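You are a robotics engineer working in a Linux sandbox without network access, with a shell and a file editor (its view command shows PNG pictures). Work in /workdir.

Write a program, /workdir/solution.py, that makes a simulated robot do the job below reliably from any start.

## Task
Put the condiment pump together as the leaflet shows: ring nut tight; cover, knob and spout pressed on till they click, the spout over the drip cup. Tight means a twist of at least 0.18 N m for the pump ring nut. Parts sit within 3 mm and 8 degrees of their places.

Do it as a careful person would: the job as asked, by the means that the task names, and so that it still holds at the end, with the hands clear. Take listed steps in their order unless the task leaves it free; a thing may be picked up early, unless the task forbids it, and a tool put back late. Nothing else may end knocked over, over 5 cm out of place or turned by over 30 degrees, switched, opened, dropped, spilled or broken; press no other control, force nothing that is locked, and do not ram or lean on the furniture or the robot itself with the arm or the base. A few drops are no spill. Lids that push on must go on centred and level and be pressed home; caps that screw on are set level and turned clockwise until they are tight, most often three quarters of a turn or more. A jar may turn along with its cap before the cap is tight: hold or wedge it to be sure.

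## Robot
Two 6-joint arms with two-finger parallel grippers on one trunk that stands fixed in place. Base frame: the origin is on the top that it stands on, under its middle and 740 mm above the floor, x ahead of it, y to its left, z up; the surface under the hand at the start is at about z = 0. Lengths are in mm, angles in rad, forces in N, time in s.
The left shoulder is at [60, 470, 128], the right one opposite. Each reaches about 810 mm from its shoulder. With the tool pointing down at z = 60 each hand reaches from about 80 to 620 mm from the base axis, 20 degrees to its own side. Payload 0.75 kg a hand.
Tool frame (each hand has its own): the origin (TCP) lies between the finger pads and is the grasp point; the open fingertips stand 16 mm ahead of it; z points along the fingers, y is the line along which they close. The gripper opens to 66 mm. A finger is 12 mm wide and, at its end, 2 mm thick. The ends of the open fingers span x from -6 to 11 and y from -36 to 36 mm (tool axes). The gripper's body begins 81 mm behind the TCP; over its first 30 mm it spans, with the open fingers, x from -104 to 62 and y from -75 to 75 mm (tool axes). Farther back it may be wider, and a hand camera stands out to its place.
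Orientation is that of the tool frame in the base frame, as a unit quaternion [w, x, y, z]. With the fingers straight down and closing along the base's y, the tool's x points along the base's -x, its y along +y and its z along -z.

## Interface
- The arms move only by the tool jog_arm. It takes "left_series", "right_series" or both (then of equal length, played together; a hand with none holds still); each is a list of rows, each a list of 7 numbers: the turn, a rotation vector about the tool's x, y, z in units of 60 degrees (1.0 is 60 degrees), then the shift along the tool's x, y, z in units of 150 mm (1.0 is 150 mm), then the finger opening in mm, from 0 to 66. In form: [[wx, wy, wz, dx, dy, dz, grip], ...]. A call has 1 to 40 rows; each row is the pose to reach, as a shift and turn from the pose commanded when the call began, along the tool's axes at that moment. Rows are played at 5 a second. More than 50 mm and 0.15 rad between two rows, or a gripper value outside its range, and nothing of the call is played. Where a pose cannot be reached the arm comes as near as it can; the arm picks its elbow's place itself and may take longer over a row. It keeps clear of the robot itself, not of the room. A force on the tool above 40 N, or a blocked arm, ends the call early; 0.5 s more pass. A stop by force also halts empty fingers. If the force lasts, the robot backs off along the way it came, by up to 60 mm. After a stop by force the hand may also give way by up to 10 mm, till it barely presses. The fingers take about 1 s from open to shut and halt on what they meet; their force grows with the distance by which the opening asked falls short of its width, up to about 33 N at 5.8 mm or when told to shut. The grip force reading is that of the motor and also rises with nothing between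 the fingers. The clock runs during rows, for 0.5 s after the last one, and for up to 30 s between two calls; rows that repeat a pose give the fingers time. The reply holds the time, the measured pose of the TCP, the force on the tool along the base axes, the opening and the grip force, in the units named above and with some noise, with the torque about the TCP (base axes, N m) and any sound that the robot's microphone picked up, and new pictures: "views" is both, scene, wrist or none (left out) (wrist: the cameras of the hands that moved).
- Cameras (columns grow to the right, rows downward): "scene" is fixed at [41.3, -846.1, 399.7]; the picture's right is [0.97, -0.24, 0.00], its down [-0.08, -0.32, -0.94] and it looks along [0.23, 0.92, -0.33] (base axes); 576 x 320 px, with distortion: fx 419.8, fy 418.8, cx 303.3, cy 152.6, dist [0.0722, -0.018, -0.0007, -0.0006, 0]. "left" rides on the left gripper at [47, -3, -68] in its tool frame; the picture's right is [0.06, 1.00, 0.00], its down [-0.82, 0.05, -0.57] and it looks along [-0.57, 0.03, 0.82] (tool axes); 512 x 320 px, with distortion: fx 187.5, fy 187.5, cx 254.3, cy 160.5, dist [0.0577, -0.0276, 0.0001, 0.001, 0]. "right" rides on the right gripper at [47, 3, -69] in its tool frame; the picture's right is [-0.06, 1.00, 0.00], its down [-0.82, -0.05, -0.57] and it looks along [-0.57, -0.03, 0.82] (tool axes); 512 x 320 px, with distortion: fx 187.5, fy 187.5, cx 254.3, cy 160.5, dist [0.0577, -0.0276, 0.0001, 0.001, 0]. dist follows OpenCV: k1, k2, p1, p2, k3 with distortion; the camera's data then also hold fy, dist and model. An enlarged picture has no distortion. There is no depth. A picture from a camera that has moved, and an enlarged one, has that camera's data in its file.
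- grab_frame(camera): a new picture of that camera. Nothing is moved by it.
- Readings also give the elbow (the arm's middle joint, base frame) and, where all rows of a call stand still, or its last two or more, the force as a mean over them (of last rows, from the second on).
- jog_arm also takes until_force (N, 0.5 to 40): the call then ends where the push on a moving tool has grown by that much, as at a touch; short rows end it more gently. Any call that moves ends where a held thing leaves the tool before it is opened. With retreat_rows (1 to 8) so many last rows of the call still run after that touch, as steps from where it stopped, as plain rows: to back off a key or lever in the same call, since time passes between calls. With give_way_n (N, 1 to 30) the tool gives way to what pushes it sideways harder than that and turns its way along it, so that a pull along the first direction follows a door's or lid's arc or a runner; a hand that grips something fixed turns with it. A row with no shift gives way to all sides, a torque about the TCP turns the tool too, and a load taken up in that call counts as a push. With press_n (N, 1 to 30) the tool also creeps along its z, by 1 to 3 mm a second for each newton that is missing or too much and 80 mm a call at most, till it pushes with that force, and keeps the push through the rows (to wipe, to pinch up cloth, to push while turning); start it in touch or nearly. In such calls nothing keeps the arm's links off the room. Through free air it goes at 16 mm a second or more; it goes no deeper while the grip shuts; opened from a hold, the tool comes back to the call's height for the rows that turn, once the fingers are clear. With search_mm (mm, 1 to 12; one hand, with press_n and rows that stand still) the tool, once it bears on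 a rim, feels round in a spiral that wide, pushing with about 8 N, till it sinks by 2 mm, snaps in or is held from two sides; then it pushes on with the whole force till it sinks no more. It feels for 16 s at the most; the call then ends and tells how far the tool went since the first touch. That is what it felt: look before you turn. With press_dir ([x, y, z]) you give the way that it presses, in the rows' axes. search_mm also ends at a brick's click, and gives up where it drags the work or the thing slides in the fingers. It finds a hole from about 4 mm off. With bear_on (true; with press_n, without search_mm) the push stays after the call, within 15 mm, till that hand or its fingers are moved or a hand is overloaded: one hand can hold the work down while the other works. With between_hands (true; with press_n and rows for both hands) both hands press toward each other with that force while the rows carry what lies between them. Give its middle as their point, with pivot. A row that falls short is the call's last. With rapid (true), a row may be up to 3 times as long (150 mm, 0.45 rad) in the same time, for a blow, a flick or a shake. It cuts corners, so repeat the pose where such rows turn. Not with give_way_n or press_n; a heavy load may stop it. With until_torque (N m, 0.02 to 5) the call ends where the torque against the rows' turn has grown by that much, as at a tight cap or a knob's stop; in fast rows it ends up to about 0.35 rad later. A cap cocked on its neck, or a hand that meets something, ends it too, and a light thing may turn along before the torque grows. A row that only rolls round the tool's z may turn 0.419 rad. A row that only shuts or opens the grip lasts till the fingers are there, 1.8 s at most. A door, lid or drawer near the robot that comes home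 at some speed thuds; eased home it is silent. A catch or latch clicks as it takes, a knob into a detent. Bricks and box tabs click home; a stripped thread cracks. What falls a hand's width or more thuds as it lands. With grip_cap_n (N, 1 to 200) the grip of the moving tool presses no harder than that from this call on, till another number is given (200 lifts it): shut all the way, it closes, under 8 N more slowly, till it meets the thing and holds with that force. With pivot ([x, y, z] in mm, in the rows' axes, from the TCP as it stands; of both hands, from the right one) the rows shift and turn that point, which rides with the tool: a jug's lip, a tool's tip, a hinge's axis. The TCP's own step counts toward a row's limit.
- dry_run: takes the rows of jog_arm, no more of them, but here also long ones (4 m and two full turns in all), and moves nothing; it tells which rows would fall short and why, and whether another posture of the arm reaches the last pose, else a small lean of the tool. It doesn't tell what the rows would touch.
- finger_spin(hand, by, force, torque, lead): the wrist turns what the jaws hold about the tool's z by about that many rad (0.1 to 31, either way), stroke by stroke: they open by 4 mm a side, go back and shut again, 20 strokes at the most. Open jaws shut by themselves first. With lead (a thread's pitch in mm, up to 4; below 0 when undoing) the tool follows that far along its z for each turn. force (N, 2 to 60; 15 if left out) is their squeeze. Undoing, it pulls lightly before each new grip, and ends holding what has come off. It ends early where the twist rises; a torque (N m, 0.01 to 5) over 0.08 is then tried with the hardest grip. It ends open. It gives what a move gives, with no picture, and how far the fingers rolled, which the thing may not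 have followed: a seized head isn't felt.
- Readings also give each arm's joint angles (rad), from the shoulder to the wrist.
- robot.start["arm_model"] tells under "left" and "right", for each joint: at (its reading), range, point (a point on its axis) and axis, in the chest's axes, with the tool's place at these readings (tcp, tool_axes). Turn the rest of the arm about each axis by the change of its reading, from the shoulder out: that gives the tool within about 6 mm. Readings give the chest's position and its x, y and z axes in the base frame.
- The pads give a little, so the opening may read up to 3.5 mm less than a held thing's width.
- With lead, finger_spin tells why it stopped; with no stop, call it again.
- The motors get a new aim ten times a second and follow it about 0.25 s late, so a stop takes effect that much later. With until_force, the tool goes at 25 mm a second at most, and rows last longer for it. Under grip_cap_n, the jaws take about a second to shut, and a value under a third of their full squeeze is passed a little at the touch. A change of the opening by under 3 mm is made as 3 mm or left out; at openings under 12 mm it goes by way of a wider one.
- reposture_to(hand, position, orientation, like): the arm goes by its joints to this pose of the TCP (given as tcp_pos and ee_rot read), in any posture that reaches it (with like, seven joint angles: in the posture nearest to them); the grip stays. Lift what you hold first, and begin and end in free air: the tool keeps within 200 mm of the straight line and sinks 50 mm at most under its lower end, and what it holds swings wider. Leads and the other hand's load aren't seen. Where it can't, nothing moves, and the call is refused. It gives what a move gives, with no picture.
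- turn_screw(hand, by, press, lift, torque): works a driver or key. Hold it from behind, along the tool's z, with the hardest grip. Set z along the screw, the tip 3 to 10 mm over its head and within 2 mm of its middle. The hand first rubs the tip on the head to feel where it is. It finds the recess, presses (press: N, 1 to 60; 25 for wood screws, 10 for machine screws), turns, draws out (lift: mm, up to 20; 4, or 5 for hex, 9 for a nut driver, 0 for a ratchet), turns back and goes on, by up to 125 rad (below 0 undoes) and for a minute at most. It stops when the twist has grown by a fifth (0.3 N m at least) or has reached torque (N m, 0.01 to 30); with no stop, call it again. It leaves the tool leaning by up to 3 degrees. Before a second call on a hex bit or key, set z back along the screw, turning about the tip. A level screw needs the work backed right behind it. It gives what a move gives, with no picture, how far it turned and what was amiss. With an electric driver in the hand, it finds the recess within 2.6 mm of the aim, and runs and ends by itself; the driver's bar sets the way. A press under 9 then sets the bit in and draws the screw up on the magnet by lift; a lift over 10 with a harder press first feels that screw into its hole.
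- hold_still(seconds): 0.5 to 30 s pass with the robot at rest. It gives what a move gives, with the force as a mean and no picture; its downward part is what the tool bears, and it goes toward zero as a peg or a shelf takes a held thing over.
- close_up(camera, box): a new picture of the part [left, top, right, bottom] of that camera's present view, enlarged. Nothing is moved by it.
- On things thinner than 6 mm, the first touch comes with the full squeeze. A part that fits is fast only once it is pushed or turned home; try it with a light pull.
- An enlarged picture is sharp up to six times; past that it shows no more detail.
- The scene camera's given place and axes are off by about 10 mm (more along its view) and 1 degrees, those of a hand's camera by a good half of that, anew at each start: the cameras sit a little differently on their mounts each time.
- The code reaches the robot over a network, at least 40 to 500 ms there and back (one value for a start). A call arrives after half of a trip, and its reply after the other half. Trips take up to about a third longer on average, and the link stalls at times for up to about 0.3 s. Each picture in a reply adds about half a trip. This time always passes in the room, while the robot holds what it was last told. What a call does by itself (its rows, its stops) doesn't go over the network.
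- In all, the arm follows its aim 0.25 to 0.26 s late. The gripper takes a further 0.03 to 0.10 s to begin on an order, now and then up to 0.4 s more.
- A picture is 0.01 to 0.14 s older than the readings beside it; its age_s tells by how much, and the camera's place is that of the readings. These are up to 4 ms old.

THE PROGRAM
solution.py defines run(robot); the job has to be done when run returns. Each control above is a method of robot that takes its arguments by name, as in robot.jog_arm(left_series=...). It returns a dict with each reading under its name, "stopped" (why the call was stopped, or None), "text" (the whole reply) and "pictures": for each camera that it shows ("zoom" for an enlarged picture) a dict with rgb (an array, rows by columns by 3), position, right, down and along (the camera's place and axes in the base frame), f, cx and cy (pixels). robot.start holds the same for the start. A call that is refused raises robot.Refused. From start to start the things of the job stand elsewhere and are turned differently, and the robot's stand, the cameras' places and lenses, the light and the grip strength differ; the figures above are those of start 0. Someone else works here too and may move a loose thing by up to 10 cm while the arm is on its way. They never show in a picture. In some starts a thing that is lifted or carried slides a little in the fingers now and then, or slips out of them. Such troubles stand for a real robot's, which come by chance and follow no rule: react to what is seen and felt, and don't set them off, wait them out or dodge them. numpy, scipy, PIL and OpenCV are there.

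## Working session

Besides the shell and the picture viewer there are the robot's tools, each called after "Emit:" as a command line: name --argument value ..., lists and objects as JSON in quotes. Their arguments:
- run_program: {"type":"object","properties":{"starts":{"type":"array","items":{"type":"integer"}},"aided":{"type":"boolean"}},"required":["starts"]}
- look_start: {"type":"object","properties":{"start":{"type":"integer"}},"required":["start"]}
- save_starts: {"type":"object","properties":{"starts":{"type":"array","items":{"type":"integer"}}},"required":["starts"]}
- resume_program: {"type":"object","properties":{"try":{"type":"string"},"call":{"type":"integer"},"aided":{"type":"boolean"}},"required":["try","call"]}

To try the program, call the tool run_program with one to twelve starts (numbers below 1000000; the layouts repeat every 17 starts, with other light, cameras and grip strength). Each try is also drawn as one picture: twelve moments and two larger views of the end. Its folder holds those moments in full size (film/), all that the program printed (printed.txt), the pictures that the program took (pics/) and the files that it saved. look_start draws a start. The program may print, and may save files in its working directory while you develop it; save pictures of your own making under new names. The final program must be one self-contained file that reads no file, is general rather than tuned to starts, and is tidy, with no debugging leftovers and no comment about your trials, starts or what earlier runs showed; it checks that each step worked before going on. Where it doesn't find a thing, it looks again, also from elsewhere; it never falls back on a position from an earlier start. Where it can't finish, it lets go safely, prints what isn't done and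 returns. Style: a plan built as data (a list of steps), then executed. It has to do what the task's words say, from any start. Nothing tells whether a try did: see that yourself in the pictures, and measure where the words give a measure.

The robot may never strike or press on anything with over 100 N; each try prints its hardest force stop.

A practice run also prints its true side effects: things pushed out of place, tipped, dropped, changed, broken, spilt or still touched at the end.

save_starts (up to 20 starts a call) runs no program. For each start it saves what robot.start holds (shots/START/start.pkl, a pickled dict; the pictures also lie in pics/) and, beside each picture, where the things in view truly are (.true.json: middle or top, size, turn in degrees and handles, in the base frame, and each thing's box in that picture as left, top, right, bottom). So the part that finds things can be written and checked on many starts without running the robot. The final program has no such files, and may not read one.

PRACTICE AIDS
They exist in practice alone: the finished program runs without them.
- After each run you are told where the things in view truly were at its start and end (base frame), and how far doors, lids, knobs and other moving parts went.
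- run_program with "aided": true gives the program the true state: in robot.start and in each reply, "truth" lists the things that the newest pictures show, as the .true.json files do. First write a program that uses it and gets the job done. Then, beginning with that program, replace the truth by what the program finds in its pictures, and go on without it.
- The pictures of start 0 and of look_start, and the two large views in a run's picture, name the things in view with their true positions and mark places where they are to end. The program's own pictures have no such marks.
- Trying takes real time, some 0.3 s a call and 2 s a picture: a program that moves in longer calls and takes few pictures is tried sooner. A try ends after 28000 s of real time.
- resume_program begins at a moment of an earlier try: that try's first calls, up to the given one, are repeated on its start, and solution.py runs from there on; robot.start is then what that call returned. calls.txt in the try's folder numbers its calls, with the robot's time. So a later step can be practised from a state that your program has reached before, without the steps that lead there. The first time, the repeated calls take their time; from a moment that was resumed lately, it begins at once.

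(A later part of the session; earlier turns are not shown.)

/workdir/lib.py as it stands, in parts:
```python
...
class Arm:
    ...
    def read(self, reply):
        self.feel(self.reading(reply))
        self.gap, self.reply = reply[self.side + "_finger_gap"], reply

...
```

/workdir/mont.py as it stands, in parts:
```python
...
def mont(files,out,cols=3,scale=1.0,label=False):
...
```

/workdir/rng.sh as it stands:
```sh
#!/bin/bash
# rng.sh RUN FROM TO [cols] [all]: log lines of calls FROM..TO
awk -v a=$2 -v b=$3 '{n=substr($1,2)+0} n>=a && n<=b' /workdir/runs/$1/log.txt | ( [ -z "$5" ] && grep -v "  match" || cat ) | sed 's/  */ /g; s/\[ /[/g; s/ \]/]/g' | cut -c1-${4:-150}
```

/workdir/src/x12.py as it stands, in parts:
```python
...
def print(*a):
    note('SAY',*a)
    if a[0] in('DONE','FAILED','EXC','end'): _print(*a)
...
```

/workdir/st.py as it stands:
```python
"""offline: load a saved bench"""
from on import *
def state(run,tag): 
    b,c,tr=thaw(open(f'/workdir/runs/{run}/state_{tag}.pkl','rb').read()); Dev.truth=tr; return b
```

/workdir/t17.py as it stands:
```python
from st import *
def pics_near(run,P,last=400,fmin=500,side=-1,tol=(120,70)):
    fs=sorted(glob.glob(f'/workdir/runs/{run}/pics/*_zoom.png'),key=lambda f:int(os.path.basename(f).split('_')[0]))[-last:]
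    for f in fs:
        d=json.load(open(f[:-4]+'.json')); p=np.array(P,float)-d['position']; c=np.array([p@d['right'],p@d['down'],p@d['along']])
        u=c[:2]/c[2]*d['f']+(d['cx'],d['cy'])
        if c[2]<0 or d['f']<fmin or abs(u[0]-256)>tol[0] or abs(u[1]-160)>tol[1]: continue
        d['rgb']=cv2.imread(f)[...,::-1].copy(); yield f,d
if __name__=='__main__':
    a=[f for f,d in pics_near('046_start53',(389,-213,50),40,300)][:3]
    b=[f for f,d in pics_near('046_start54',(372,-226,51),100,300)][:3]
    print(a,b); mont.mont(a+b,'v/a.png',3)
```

```bash
cd /workdir; for s in 70 71 74 76 78 79 81 83 85 86; do echo == $s; grep  "SAY\|RECOVERED" runs/047_start$s/log.txt | grep -v "clicked\|DONE\|end \|tight at" | sed -E 's/est-truth \[[^]]*\]//; s/est tilt.*//; s/\[None, None\]//; s/  */ /g' | cut -c1-120 | awk '{k=$0; sub(/^\[[0-9]+\] /,"",k); if(!(k in s)) print; s[k]=1}' | head -14; done
```

```text
== 70
[362] SAY spring: INJECTED drop at 0.72 [400. 109. 206.] jar [363. 13.]
[364] RECOVERED truth [401.0, 104.0, 28.0] tilt 0 yaw 9.0 
[809] SAY knob: INJECTED drop at 0.51 [ 183. -165. 242.] jar [364. 11.]
[811] RECOVERED truth [396.0, -386.0, 24.0] tilt 97 yaw -107.0 
[1010] SAY spout: INJECTED drop at 0.95 [280. 9. 211.] jar [363. 12.]
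[1012] RECOVERED truth [135.0, -4.0, 9.0] tilt 100 yaw -21.0 
[1062] SAY spout: the right arm was stopped: stopped in row 6 (right hand): the held thing left the tool; the commanded 
[1064] RECOVERED truth [147.0, -6.0, 9.0] tilt 100 yaw -81.0 
[1189] SAY spout: the spout did not click
[1193] RECOVERED truth [290.0, 19.0, 144.0] tilt 7 yaw -98.0 
== 71
[160] SAY cover: INJECTED drop at 0.35 [299. 192. 207.] jar [387. -47.]
[162] RECOVERED truth [306.0, 208.0, 25.0] tilt 6 yaw -68.0 
[404] SAY spring: INJECTED drop at 0.79 [420. 38. 213.] jar [388. -46.]
[406] RECOVERED truth [462.0, 55.0, 10.0] tilt 90 yaw -39.0 
[502] SAY spring: the spring has moved
[550] SAY FAILED giving up on the spring
== 74
[138] SAY cover: the cover has moved
[138] RECOVERED truth [270.0, 250.0, 20.0] tilt 0 yaw 118.0 
[260] SAY barrel: INJECTED drop at 0.89 [371. 73. 219.] jar [367. 29.]
[262] RECOVERED truth [372.0, 74.0, 174.0] tilt 0 yaw 56.0 
[464] SAY plunger: INJECTED drop at 0.60 [ 400. -107. 221.] jar [367. 30.]
[466] RECOVERED truth [467.0, -147.0, 17.0] tilt 82 yaw -22.0 
[900] SAY knob: INJECTED drop at 0.48 [ 153. -173. 229.] jar [367. 30.]
[902] RECOVERED truth [-73.0, -45.0, 14.0] tilt 180 yaw -144.0 
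[1301] SAY knob: the knob is nowhere to be seen
[1811] SAY knob: the knob does not show clearly
[3134] SAY FAILED giving up on the knob
== 76
[156] SAY cover: INJECTED drop at 0.64 [310. 118. 202.] jar [328. 16.]
[158] RECOVERED truth [306.0, 96.0, 57.0] tilt 74 yaw -31.0 
[236] SAY cover: the cover is nowhere to be seen
[529] SAY FAILED giving up on the cover
== 78
[260] SAY barrel: INJECTED drop at 0.51 [449. 273. 226.] jar [402. 17.]
[262] RECOVERED truth [378.0, 287.0, 21.0] tilt 88 yaw 67.0 
[334] SAY barrel: the barrel is not on its seat
[334] RECOVERED truth [215.0, -123.0, 22.0] tilt 82 yaw -38.0 
[357] SAY barrel: the left arm was stopped: stopped in row 9 (left hand): the held thing left the tool; the commanded po
[587] SAY spring: INJECTED drop at 0.92 [431. 65. 196.] jar [412. 31.]
[589] RECOVERED truth [391.0, 60.0, 126.0] tilt 90 yaw -83.0 
[1006] SAY collar: INJECTED drop at 0.64 [ 414. -162. 189.] jar [413. 30.]
[1008] RECOVERED truth [478.0, -411.0, 17.0] tilt 90 yaw 95.0 
[1240] SAY spout: the spout has moved
[1247] RECOVERED [None, 'spout'] truth [300.0, -3.0, 295.0] tilt 65 yaw 139.0 
[1276] SAY spout: the spout had to be taken anew
[1279] RECOVERED ['spout', None] truth [299.0, 0.0, 300.0] tilt 63 yaw 137.0 
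== 79
[137] SAY cover: the cover has moved
[137] RECOVERED truth [348.0, 264.0, 20.0] tilt 0 yaw -111.0 
[260] SAY barrel: INJECTED drop at 0.88 [383. 100. 225.] jar [363. 51.]
[262] RECOVERED truth [424.0, 180.0, 26.0] tilt 93 yaw -10.0 
[747] SAY knob: INJECTED drop at 0.81 [338. -22. 213.] jar [363. 51.]
[749] RECOVERED truth [473.0, -299.0, 18.0] tilt 0 yaw -75.0 
[1051] SAY spout: INJECTED drop at 0.33 [ 345. -372. 235.] jar [363. 52.]
[1053] RECOVERED truth [346.0, -260.0, 13.0] tilt 100 yaw 70.0 
== 81
[447] SAY nut: INJECTED drop at 0.70 [285. -38. 227.] jar [328. 39.]
[449] RECOVERED truth [288.0, -50.0, 21.0] tilt 23 yaw -84.0 
[542] SAY nut: the nut does not show clearly
[809] SAY collar: INJECTED drop at 0.91 [345. -5. 221.] jar [328. 37.]
[811] RECOVERED truth [399.0, -79.0, 8.0] tilt 0 yaw 9.0 
[1032] SAY spout: INJECTED drop at 0.29 [ 366. -362. 294.] jar [328. 38.]
[1034] RECOVERED truth [266.0, -433.0, 12.0] tilt 80 yaw -158.0 
== 83
[159] SAY cover: INJECTED drop at 0.71 [346. 85. 198.] jar [322. -8.]
[161] RECOVERED truth [336.0, 67.0, 57.0] tilt 81 yaw -44.0 
[232] SAY cover: the cover is nowhere to be seen
[519] SAY FAILED giving up on the cover
== 85
[168] SAY cover: INJECTED drop at 0.53 [306. 183. 190.] jar [312. 22.]
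[170] RECOVERED truth [312.0, 181.0, 28.0] tilt 9 yaw -109.0 
[347] SAY ball: INJECTED drop at 0.84 [277. 89. 192.] jar [312. 22.]
[349] RECOVERED truth [282.0, 84.0, 19.0] tilt 21 yaw 167.0 
[506] SAY spring: the spring does not go past the barrel
[509] RECOVERED ['spring', None] truth [320.0, 16.0, 188.0] tilt 9 yaw -149.0 
[852] SAY collar: INJECTED drop at 0.62 [ 327. -112. 224.] jar [313. 21.]
[854] RECOVERED truth [472.0, -67.0, 8.0] tilt 180 yaw 79.0 
== 86
[157] SAY cover: INJECTED drop at 0.57 [309. 41. 164.] jar [372. -80.]
[159] RECOVERED truth [285.0, 63.0, 23.0] tilt 8 yaw -42.0 
[268] SAY cover: the cover is nowhere to be seen
[482] SAY ball: INJECTED drop at 0.55 [241. 28. 171.] jar [372. -79.]
[484] RECOVERED truth [236.0, 29.0, 7.0] tilt 18 yaw 24.0 
[964] SAY cup: INJECTED drop at 0.70 [ 291. -103. 387.] jar [373. -79.]
[966] RECOVERED truth [-351.0, 163.0, -725.0] tilt 0 yaw -152.0 
[1052] SAY cup: the cup is nowhere to be seen
[1375] SAY FAILED giving up on the cup
```

```bash
cd /workdir && ./rng.sh 047_start71 404 550 200 | grep -v "travel" | cut -c1-170 | head -70
```

```text
[404] grip l 0.00 -> 0.00 25.60
[404] SAY spring: INJECTED drop at 0.79 [420. 38. 213.] jar [388. -46.]
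[405] grip l 0.00 -> 0.00 25.70
[406] push l [0. 0. 0.] tcp [417.23 42.72 229.56] F [-4.05 4.88 -4.36] T [-0.22 -0.12 0.05] lag [6. 4. 1. -22. -3. 8.]
[406] RECOVERED [None, None] est-truth [-42.57 -16.26 17.85] truth [462.0, 55.0, 10.0] tilt 90 yaw -39.0 est tilt 0.0 yaw 90.0 age 0
[408] grip l 66.00 -> 65.80 0.00
[410] EXAMINE spring 0.54 False est-truth [-7.57 0.74 -0.46] truth [462.0, 55.0, 10.0] tilt 90 yaw -39.0 est tilt 90.0 yaw -42.0 age 0
[413] EXAMINE spring 0.58 False est-truth [-7.57 1.74 -0.46] truth [462.0, 55.0, 10.0] tilt 90 yaw -39.0 est tilt 90.0 yaw -42.0 age 0
[416] EXAMINE spring 0.59 False est-truth [-7.57 -0.26 -0.46] truth [462.0, 55.0, 10.0] tilt 90 yaw -39.0 est tilt 90.0 yaw -42.0 age 0
[419] EXAMINE spring 0.61 False est-truth [-7.94 0.74 -0.46] truth [462.0, 55.0, 10.0] tilt 90 yaw -39.0 est tilt 90.0 yaw 138.0 age 0
[422] EXAMINE spring 0.55 False est-truth [-14.57 6.74 -0.46] truth [462.0, 55.0, 10.0] tilt 90 yaw -39.0 est tilt 90.0 yaw 138.0 age 0
[425] EXAMINE spring 0.55 False est-truth [-7.94 0.74 -0.46] truth [462.0, 55.0, 10.0] tilt 90 yaw -39.0 est tilt 90.0 yaw 138.0 age 0
[427] EXAMINE spring 0.59 False est-truth [-7.94 0.74 -0.46] truth [462.0, 55.0, 10.0] tilt 90 yaw -39.0 est tilt 90.0 yaw 138.0 age 0
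[429] EXAMINE spring 0.59 False est-truth [-7.57 -0.26 -0.46] truth [462.0, 55.0, 10.0] tilt 90 yaw -39.0 est tilt 90.0 yaw -42.0 age 0
[431] EXAMINE spring 0.57 False est-truth [-7.57 -0.26 -0.46] truth [462.0, 55.0, 10.0] tilt 90 yaw -39.0 est tilt 90.0 yaw -42.0 age 0
[433] EXAMINE spring 0.57 False est-truth [-7.57 1.74 -0.46] truth [462.0, 55.0, 10.0] tilt 90 yaw -39.0 est tilt 90.0 yaw 138.0 age 0
[435] EXAMINE spring 0.57 False est-truth [-7.57 1.74 -0.46] truth [462.0, 55.0, 10.0] tilt 90 yaw -39.0 est tilt 90.0 yaw -42.0 age 0
[438] EXAMINE spring 0.56 False est-truth [-8.57 0.74 -0.46] truth [462.0, 55.0, 10.0] tilt 90 yaw -39.0 est tilt 90.0 yaw -42.0 age 0
[440] EXAMINE spring 0.59 False est-truth [-5.57 0.74 -0.46] truth [462.0, 55.0, 10.0] tilt 90 yaw -39.0 est tilt 90.0 yaw -42.0 age 0
[443] EXAMINE spring 0.56 False est-truth [-7.57 0.74 -0.46] truth [462.0, 55.0, 10.0] tilt 90 yaw -39.0 est tilt 90.0 yaw 138.0 age 0
[445] EXAMINE spring 0.55 False est-truth [-7.57 0.74 -0.46] truth [462.0, 55.0, 10.0] tilt 90 yaw -39.0 est tilt 90.0 yaw 138.0 age 0
[449] EXAMINE spring 0.43 False est-truth [7.45 0.6 -0.46] truth [462.0, 55.0, 10.0] tilt 90 yaw -39.0 est tilt 90.0 yaw 198.0 age 0
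[452] EXAMINE spring 0.48 False est-truth [-25.55 373.6 3.54] truth [462.0, 55.0, 10.0] tilt 90 yaw -39.0 est tilt 90.0 yaw 6.0 age 0
[455] EXAMINE spring 0.54 False est-truth [-13.55 373.6 3.54] truth [462.0, 55.0, 10.0] tilt 90 yaw -39.0 est tilt 90.0 yaw 186.0 age 0
[458] EXAMINE spring 0.37 False est-truth [-295.55 162.97 21.82] truth [462.0, 55.0, 10.0] tilt 90 yaw -39.0 est tilt 13.0 yaw 180.0 age 0
[461] EXAMINE spring 0.52 False est-truth [-322.55 318.6 -0.46] truth [462.0, 55.0, 10.0] tilt 90 yaw -39.0 est tilt 90.0 yaw 222.0 age 0
[464] EXAMINE spring 0.52 False est-truth [23.45 141.6 -0.46] truth [462.0, 55.0, 10.0] tilt 90 yaw -39.0 est tilt 90.0 yaw 150.0 age 0
[467] EXAMINE spring 0.41 False est-truth [-279.55 170.6 3.54] truth [462.0, 55.0, 10.0] tilt 90 yaw -39.0 est tilt 90.0 yaw 270.0 age 0
[471] EXAMINE spring 0.52 False est-truth [-281.55 409.6 -0.46] truth [462.0, 55.0, 10.0] tilt 90 yaw -39.0 est tilt 90.0 yaw 78.0 age 0
[475] EXAMINE spring 0.53 False est-truth [-51.04 373.79 3.54] truth [462.0, 55.0, 10.0] tilt 90 yaw -39.0 est tilt 90.0 yaw 6.0 age 0
[478] EXAMINE spring 0.62 False est-truth [-281.55 407.6 -0.46] truth [462.0, 55.0, 10.0] tilt 90 yaw -39.0 est tilt 90.0 yaw 90.0 age 0
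[482] EXAMINE spring 0.53 False est-truth [-184.55 -83.4 11.54] truth [462.0, 55.0, 10.0] tilt 90 yaw -39.0 est tilt 90.0 yaw 270.0 age 0
[485] EXAMINE spring 0.45 False est-truth [-205.6 -112.17 29.82] truth [462.0, 55.0, 10.0] tilt 90 yaw -39.0 est tilt 13.0 yaw -0.0 age 0
[488] EXAMINE spring 0.56 False est-truth [-5.6 -0.81 -0.46] truth [462.0, 55.0, 10.0] tilt 90 yaw -39.0 est tilt 90.0 yaw -54.0 age 0
[491] EXAMINE spring 0.64 True est-truth [-279.69 409.48 -1.37] truth [462.0, 55.0, 10.0] tilt 90 yaw -39.0 est tilt 97.7 yaw 90.4 age 0
[498] ASK True 8.91
[498] PLAN best_relay None
[498] PLAN best_meeting 7.44
[499] grip l 29.30 -> 29.80 0.10
[502] SAY spring: the spring has moved
[502] WHERE approach < seize < pick_up < fetch < bring < drop_in < carry_out
[502] RECOVERED [None, None] est-truth [-279.53 409.85 -2.29] truth [462.0, 55.0, 10.0] tilt 90 yaw -39.0 est tilt 101.1 yaw 63.1 age 0
[505] grip l 66.00 -> 65.80 0.10
[510] ASK True 8.59
[510] PLAN best_relay None
[510] PLAN best_meeting 7.05
[511] grip l 29.30 -> 29.80 0.10
[514] SAY spring: the spring has moved
[514] WHERE approach < seize < pick_up < fetch < bring < drop_in < carry_out
[514] RECOVERED [None, None] est-truth [-279.44 410.08 -2.33] truth [462.0, 55.0, 10.0] tilt 90 yaw -39.0 est tilt 101.6 yaw 64.7 age 0
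[517] grip l 66.00 -> 65.80 0.00
[522] ASK True 8.48
[522] PLAN best_relay None
[522] PLAN best_meeting 6.25
[523] grip l 29.30 -> 29.80 0.00
[526] SAY spring: the spring has moved
[526] WHERE approach < seize < pick_up < fetch < bring < drop_in < carry_out
[526] RECOVERED [None, None] est-truth [-279.36 410.16 -2.44] truth [462.0, 55.0, 10.0] tilt 90 yaw -39.0 est tilt 101.9 yaw 65.5 age 0
[529] grip l 66.00 -> 65.80 0.10
[534] ASK True 8.59
[534] PLAN best_relay None
[534] PLAN best_meeting 6.06
[535] grip l 29.30 -> 29.80 0.20
[538] SAY spring: the spring has moved
[538] WHERE approach < seize < pick_up < fetch < bring < drop_in < carry_out
[538] RECOVERED [None, None] est-truth [-279.33 410.2 -2.32] truth [462.0, 55.0, 10.0] tilt 90 yaw -39.0 est tilt 102.0 yaw 65.5 age 0
[541] grip l 66.00 -> 65.80 0.10
[546] ASK True 9.42
[546] PLAN best_relay None
[546] PLAN best_meeting 5.20
```

```bash
cd /workdir && ./rng.sh 047_start78 262 336 200 | grep -v "travel" | cut -c1-170 | head -60; grep "REL.* cup " runs/047_start81/log.txt | tail -2
```

```text
[262] push l [0. 0. 0.] tcp [450.11 272.12 290.88] F [3.44 -2.14 1.49] T [-0.04 0.09 -0.01] lag [7. 3. 6. -10. 2. 3.]
[262] RECOVERED [None, None] est-truth [72.37 -14.74 36.5] truth [378.0, 287.0, 21.0] tilt 88 yaw 67.0 est tilt 0.0 yaw 90.0 age 0
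[264] grip l 66.00 -> 66.10 0.00
[266] EXAMINE barrel 0.42 False est-truth [83.37 26.26 1.5] truth [378.0, 287.0, 21.0] tilt 88 yaw 67.0 est tilt 90.0 yaw 174.0 age 0
[269] EXAMINE barrel 0.73 True est-truth [0.01 3.66 -1.02] truth [378.0, 287.0, 21.0] tilt 88 yaw 67.0 est tilt 87.4 yaw 203.4 age 0
[274] PLAN direct_hold 8.31
[275] grip l 47.00 -> 47.00 0.00
[279] line l to [311.5 301.5 52.1] err [2.3 -0.11 1.05] rot [-0.25 -0.38 -0.39] F [0.7 -0.3 0.5] gap 47.00 Tz -0.03
[281] line l to [311.5 301.5 52.1] err [0.58 -0.71 -0.01] rot [0.14 -0.21 0.13] F [2.1 -3.5 -0.5] gap 47.00 Tz 0.08
[283] line l to [322.2 302.5 32.9] err [-0.55 1.99 0.07] rot [-0.13 0.31 0.34] F [-0.7 1.7 -2.1] gap 47.00 Tz -0.09
[285] line l to [322.2 302.5 32.9] err [-0.6 0.34 -0.5] rot [0.15 0.06 0.06] F [-0.9 1.9 -0.7] gap 47.00 Tz -0.06
[287] line l to [322.2 302.5 32.9] err [-0.19 -0.48 -0.61] rot [-0.03 -0.02 -0.14] F [-0.1 -0.2 -2.6] gap 47.00 Tz -0.07
[289] grip l 0.00 -> 36.40 32.50
[291] line l to [320.9 302.1 44.8] err [-0.64 0.26 -1.25] rot [-0.1 0.14 0.21] F [0.3 -0.9 -1.9] gap 36.20 Tz 0.08
[292] line l to [320.3 302.3 61.6] err [-0.34 -0.84 -0.24] rot [0.16 -0.03 0.21] F [0.2 -1. -2.8] gap 36.20 Tz -0.05
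[293] line l to [319.9 301.5 86.3] err [-1.75 -0.62 -1.12] rot [0.01 -0.03 0.2] F [0.7 -1.1 -0.5] gap 35.60 Tz 0.09
[294] INHAND barrel left tilt 29.18 merit 8.31 spot [2.14 0.07 10.4] turn [0.14 -0.12 -0.1] gap 35.60
[295] grip r 66.00 -> 65.50 0.00
[303] REL barrel,cover barrel [-3.88 -7.59 115.69 -5.3 2.57 0.26] [157.0, 276.0] 39 age 0
[304] line l to [406.5 29.4 258.9] err [-0.54 -0.83 0.22] rot [-0.16 -0.1 0.48] F [0.2 -1. -2.4] gap 35.50 Tz 0.16
[306] REL barrel,cover barrel [-2.31 -3.07 112.45 -1.63 1.35 -0.28] [160.0, 274.0] 45 age 0
[307] line l to [406.6 29.5 255.4] err [0.17 0.01 -0.02] rot [0.17 -0.06 -0.08] F [0.3 -0.6 -2.6] gap 35.50 Tz 0.11
[308] line l to [406.6 29.5 245.4] err [0.25 0.13 0.63] rot [0.26 0.04 0.05] F [0.3 -1.1 -2.5] gap 35.50 Tz 0.18
[310] REL barrel,cover barrel [-1.3 -1.41 99.75 -0.31 0.24 0.18] [149.0, 262.0] 47 age 0
[313] line l to [406.1 29.2 147.6] err [1.12 -4.01 14.96] rot [0.47 1.82 0.48] F [6.7 -5.6 5.3] gap 35.30 Tz -0.19
[315] REL cover barrel [0.27 7.57 16.57 1.93 -0.41 0.26] [92.0, 181.0] 65 age 0
[317] REL barrel,cover barrel [13.87 30.9 19.65 14.04 -7.55 0.17] [92.0, 181.0] 65 age 0
[319] line l to [405.5 27.7 151.5] err [-0.75 -3.38 14.9] rot [1.01 1.39 0.98] F [-1. -1. 3.3] gap 35.30 Tz 0.15
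[321] REL cover barrel [0.57 6.59 16.54 1.92 0.46 0.14] [89.0, 181.0] 62 age 0
[323] REL barrel,cover barrel [2.21 8.39 20.86 5.22 -1.61 0.08] [89.0, 181.0] 62 age 0
[324] line l to [404. 22.5 147.8] err [-1.24 -4.73 15.79] rot [0.72 2.05 0.44] F [-2.6 -0.2 4.2] gap 35.30 Tz 0.14
[326] REL cover barrel [2.48 8.07 17.33 2.12 -0.3 0.15] [85.0, 178.0] 62 age 0
[328] REL barrel,cover barrel [-2.2 0.62 22.72 -0.08 1.23 0.19] [85.0, 178.0] 62 age 0
[329] push l [0. 0. 0.] tcp [401.76 18.19 163.7] F [-1.19 0.08 -3.13] T [-0.01 -0.12 0.18] lag [3. -4. 14. -27. -5. 8.]
[330] grip l 47.00 -> 47.30 0.00
[331] line l to [406.6 29. 173.8] err [-0.23 -0.8 3.86] rot [0.16 0.41 0.32] F [7.6 -5.1 1.1] gap 47.30 Tz -0.19
[332] line l to [413.3 51.1 195.7] err [-0.6 -0.75 4.73] rot [0.06 0.47 0.12] F [0.3 -0.4 -1.6] gap 47.30 Tz -0.07
[334] REL barrel,cover barrel [0.69 1.3 -7.69 -0.63 0.79 0.] [-9.0, 52.0] 82 age 0
[334] SAY barrel: the barrel is not on its seat
[334] WHERE require < confirm < set_in < carry_out
[334] RECOVERED [None, None] est-truth [186.23 138.72 58.56] truth [215.0, -123.0, 22.0] tilt 82 yaw -38.0 est tilt 0.9 yaw -78.0 age 0
[986] REL cup,jar cup [-1.21 -0.64  0.02  0.02 -0.04  0.09] [12.0, 42.0] 0 age 0
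[992] REL cup,jar cup [-0.36 -0.05 -0.13  0.01 -0.1  -0.  ] [12.0, 42.0] 0 age 0
```

```bash
cd /workdir && rm -f v/a.png; grep "match" runs/047_start78/log.txt | awk -F'[][]' '$2>=294 && $2<=334' | grep barrel | cut -c1-130 | head -24; python - <<'E'
from t17 import *
import re
L=[l for l in open('runs/047_start78/log.txt') if ' match ' in l and 'barrel' in l and 'hidden' not in l and 300<=int(l[1:l.index(']')])<=310]
fs=[glob.glob(f"runs/047_start78/ov/{int(l.split()[2]):04d}_*")[0] for l in L][:3]
a=[f for f,d in pics_near('047_start71',(462,55,10),200,500)][:2]
b=[f for f,d in pics_near('047_start71',(182,464,10),200,500)][:1]
print(fs,a,b); mont.mont(fs+a+b,'v/a.png',3)
E
```

```text
[294]   match 418 l barrel q 0.37 n 208 tw [10.29 -0.15  0.66  0.03 -5.22 -0.07] chi 2.74 t 0.49
[302]   match 422 r barrel q 0.38 n 121 tw [ 7.7  14.72  7.04  7.29 -4.07  0.01] chi 2.64 t 0.34
[303]   match 424 l barrel q 0.50 n 184 tw [-4.15 -8.86 -0.78 -5.08  2.47  0.02] chi 1.63 t 0.40
[305]   match 426 r barrel q 0.25 n 135 tw [ 0.52  1.72  1.22  0.56 -0.41 -0.  ] chi 1.95 t 0.05
[306]   match 428 l barrel q 0.47 n 175 tw [-2.07 -3.57  0.14 -1.85  1.05 -0.01] chi 2.13 t 0.07
[309]   match 430 r barrel q 0.22 n 127 tw [-0.39  0.59  0.46 -0.02 -0.13 -0.02] chi 1.80 t 0.05
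[310]   match 432 l barrel q 0.42 n 161 tw [-0.58 -0.99  0.15 -0.45  0.29 -0.  ] chi 1.39 t 0.06
[314]   match 434 r barrel q 0.23 n 105 tw [-0.27  0.12 -0.14 -0.04  0.03  0.  ] chi 0.54 t 0.04
[315]   match 436 l barrel q 0.28 n 91 tw [ 0.48  0.58  0.38  0.25 -0.1  -0.  ] chi 1.56 t 0.03
[316]   match 438 r barrel q 0.37 n 111 tw [16.88 28.93  6.5  16.87 -9.63  0.01] chi 4.19 t 0.19
[317]   match 440 l barrel q 0.46 n 122 tw [13.81 23.29  2.23 12.1  -7.23 -0.  ] chi 2.50 t 0.37
[320]   match 442 r barrel q 0.24 n 93 tw [-0.22  0.5  -0.32  0.01 -0.05 -0.  ] chi 1.02 t 0.05
[321]   match 444 l barrel q 0.32 n 111 tw [-0.99 -1.95 -0.3  -0.58  0.3   0.01] chi 2.73 t 0.04
[322]   match 446 r barrel q 0.37 n 132 tw [ 21.32  36.31   8.53  16.8  -10.01  -0.  ] chi 4.41 t 0.23
[323]   match 448 l barrel q 0.52 n 95 tw [ 1.56  1.97  4.24  3.37 -2.08  0.01] chi 2.40 t 0.27
[325]   match 450 r barrel q 0.22 n 85 tw [-1.02 -1.5   0.5  -0.85  0.41  0.02] chi 1.35 t 0.07
[326]   match 452 l barrel q 0.32 n 123 tw [-0.33 -2.3  -0.07 -1.02  0.1   0.  ] chi 1.92 t 0.09
[327]   match 454 r barrel q 0.35 n 117 tw [19.4  33.29  1.11 16.3  -9.47 -0.01] chi 3.29 t 0.30
[328]   match 456 l barrel q 0.52 n 98 tw [-4.51 -7.23  5.62 -2.14  1.44  0.08] chi 2.20 t 0.36
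[333]   match 458 r barrel q 0.61 n 99 tw [ 0.75  1.38 -7.7  -0.61  0.8   0.  ] chi 3.49 t 0.41
[334]   match 460 l barrel q 0.28 n 78 tw [-0.25 -0.19 -0.19  0.12 -0.02 -0.  ] chi 0.68 t 0.04
['runs/047_start78/ov/0422_r_barrel.jpg', 'runs/047_start78/ov/0424_l_barrel.jpg', 'runs/047_start78/ov/0426_r_barrel.jpg'] ['/workdir/runs/047_start71/pics/241_zoom.png', '/workdir/runs/047_start71/pics/245_zoom.png'] ['/workdir/runs/047_start71/pics/527_zoom.png']
```

View /workdir/v/a.png

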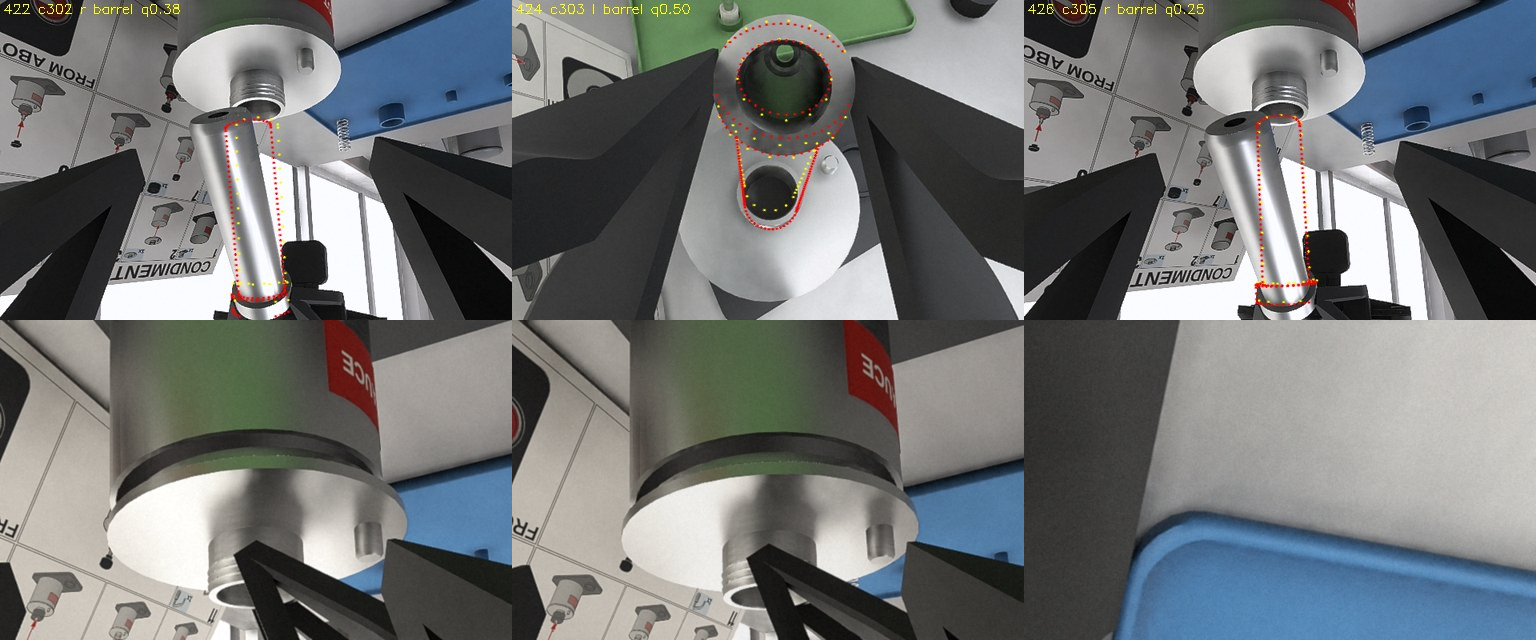

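```bash
cd /workdir && cat > t19.py <<'E'
import glob,re,collections,numpy as np
S=collections.defaultdict(list)
for f in sorted(glob.glob('runs/04[3567]_*/log.txt')):
    L=open(f).read().split('\n'); buf=[]; held=None
    for l in L:
        w=l.split()
        if len(w)<2: continue
        if w[1]=='INHAND': held=w[2]; nlook=0
        elif w[1]=='grip' and held and w[3]!='0.00' and w[3]!='66.00': held=None
        if w[1]=='match':
            if w[-1]=='hidden': buf.append((w[2],w[3],None,0))
            elif w[4] not in('blue','green'): buf.append((w[3],w[4],float(w[6]),int(w[8])))
        elif w[1]=='REL':
            part=[x for x in w[2:4] if not x.startswith('[')][-1]
            m=[b for b in buf if b[1]==part][-2:]
            if len(m)==2 and held==part:
                S[part].append((m[0][2],m[1][2],m[0][3],nlook,f[5:-8],w[0],w[-3])); nlook+=1
            buf=[]
for p,v in S.items():
    wq=np.array([x[0] for x in v if x[0] is not None]); oq=np.array([x[1] for x in v if x[1] is not None])
    print(p,len(v),'watcher q pct',np.percentile(wq,[1,5,25,50]).round(2),'own',np.percentile(oq,[1,5,25,50]).round(2),'hidden',len(v)-len(wq),len(v)-len(oq))
    print('    ',[(x[4],x[5],x[3],x[0],x[1],x[2],x[6]) for x in v if (x[0] is not None and x[0]<0.4) or (x[1] is not None and x[1]<0.4)][:9])
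E
python t19.py
```

```text
cover 149 watcher q pct [0.64 0.69 0.74 0.76] own [0.34 0.69 0.74 0.77] hidden 0 0
     [('045_start48', '[175]', 1, 0.29, 0.23, 308, '1'), ('047_start85', '[204]', 0, 0.77, 0.36, 342, '1'), ('047_start85', '[207]', 1, 0.8, 0.36, 346, '0'), ('047_start85', '[212]', 2, 0.84, 0.32, 316, '0')]
barrel 197 watcher q pct [0.23 0.65 0.79 0.84] own [0.32 0.69 0.78 0.82] hidden 0 0
     [('047_start78', '[303]', 0, 0.38, 0.5, 121, '39'), ('047_start78', '[306]', 1, 0.25, 0.47, 135, '45'), ('047_start78', '[310]', 2, 0.22, 0.42, 127, '47'), ('047_start78', '[315]', 3, 0.23, 0.28, 105, '65'), ('047_start78', '[317]', 4, 0.37, 0.46, 111, '65'), ('047_start78', '[321]', 5, 0.24, 0.32, 93, '62'), ('047_start78', '[323]', 6, 0.37, 0.52, 132, '62'), ('047_start78', '[326]', 7, 0.22, 0.32, 85, '62'), ('047_start78', '[328]', 8, 0.35, 0.52, 117, '62')]
ball 114 watcher q pct [0.6  0.62 0.76 0.88] own [0.67 0.74 0.85 0.95] hidden 11 0
     []
spring 205 watcher q pct [0.46 0.52 0.58 0.62] own [0.55 0.59 0.63 0.67] hidden 0 0
     [('043_start27', '[390]', 4, 0.39, 0.63, 35, '0')]
plunger 142 watcher q pct [0.56 0.61 0.73 0.8 ] own [0.55 0.58 0.69 0.75] hidden 0 0
     []
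nut 212 watcher q pct [0.72 0.74 0.78 0.81] own [0.71 0.75 0.77 0.8 ] hidden 0 0
     []
collar 174 watcher q pct [0.86 0.87 0.89 0.9 ] own [0.76 0.79 0.84 0.86] hidden 0 0
     []
knob 125 watcher q pct [0.68 0.7  0.73 0.76] own [0.48 0.51 0.55 0.98] hidden 0 0
     []
cup 106 watcher q pct [0.51 0.57 0.7  0.81] own [0.26 0.3  0.72 0.8 ] hidden 0 0
     [('045_start43', '[1186]', 0, 0.83, 0.17, 165, '0'), ('045_start44', '[896]', 0, 0.7, 0.3, 153, '180'), ('045_start44', '[899]', 1, 0.68, 0.3, 151, '179'), ('045_start44', '[904]', 2, 0.59, 0.37, 115, '179'), ('045_start47', '[886]', 0, 0.63, 0.28, 120, '179'), ('045_start47', '[889]', 1, 0.65, 0.26, 120, '179'), ('045_start47', '[895]', 2, 0.56, 0.35, 85, '179'), ('046_start65', '[952]', 0, 0.58, 0.27, 163, '177'), ('046_start65', '[955]', 1, 0.68, 0.27, 161, '178')]
spout 164 watcher q pct [0.51 0.59 0.67 0.71] own [0.31 0.37 0.6  0.66] hidden 0 12
     [('043_start29', '[860]', 0, 0.74, 0.33, 169, '0'), ('043_start29', '[863]', 1, 0.73, 0.38, 172, '1'), ('043_start29', '[867]', 2, 0.7, 0.31, 190, '1'), ('043_start29', '[870]', 3, 0.68, 0.26, 195, '2'), ('043_start29', '[873]', 4, 0.7, 0.31, 197, '1'), ('045_start43', '[1290]', 2, 0.71, 0.39, 185, '2'), ('046_start52', '[954]', 0, 0.78, 0.39, 139, '2'), ('046_start52', '[957]', 1, 0.76, 0.3, 137, '1'), ('046_start52', '[961]', 2, 0.76, 0.33, 148, '1')]
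```

```bash
cd /workdir; ls; wc -l src/*.py
```

```text
ba.py
ba2.py
base0.py
build.py
e.py
ed.py
fake.py
fing.py
fit.py
fr.py
kin.py
lay.py
lg.sh
lib.py
log.txt
mont.py
off.py
on.py
ov
pics
probe3.pkl
rect.py
rect2.py
rng.sh
runs
shots
solution.py
src
src_bak1
src_bak2
src_bak3
src_bak4
st.py
start0
sum.sh
t1.py
t10.py
t11.py
t12.py
t13.py
t14.py
t15.py
t16.py
t17.py
t18.py
t19.py
t2.py
t3.py
t4.py
t5.py
t6.py
t7.py
t8.py
t9.py
tp.py
tp2.py
tq.py
tq2.py
v
vis0.py
   132 src/dev.py
   326 src/p1_shapes.py
   196 src/p2_vision.py
   358 src/p3_belief.py
   250 src/p4_bench.py
   294 src/p5_search.py
   353 src/p6_grasp.py
   255 src/p7_fit.py
   231 src/p8_finish.py
    29 src/x1.py
    13 src/x10.py
    46 src/x11.py
    48 src/x12.py
    33 src/x2.py
    17 src/x3.py
    34 src/x4.py
    26 src/x5.py
    29 src/x6.py
    33 src/x7.py
    18 src/x8.py
    18 src/x9.py
  2739 total
```

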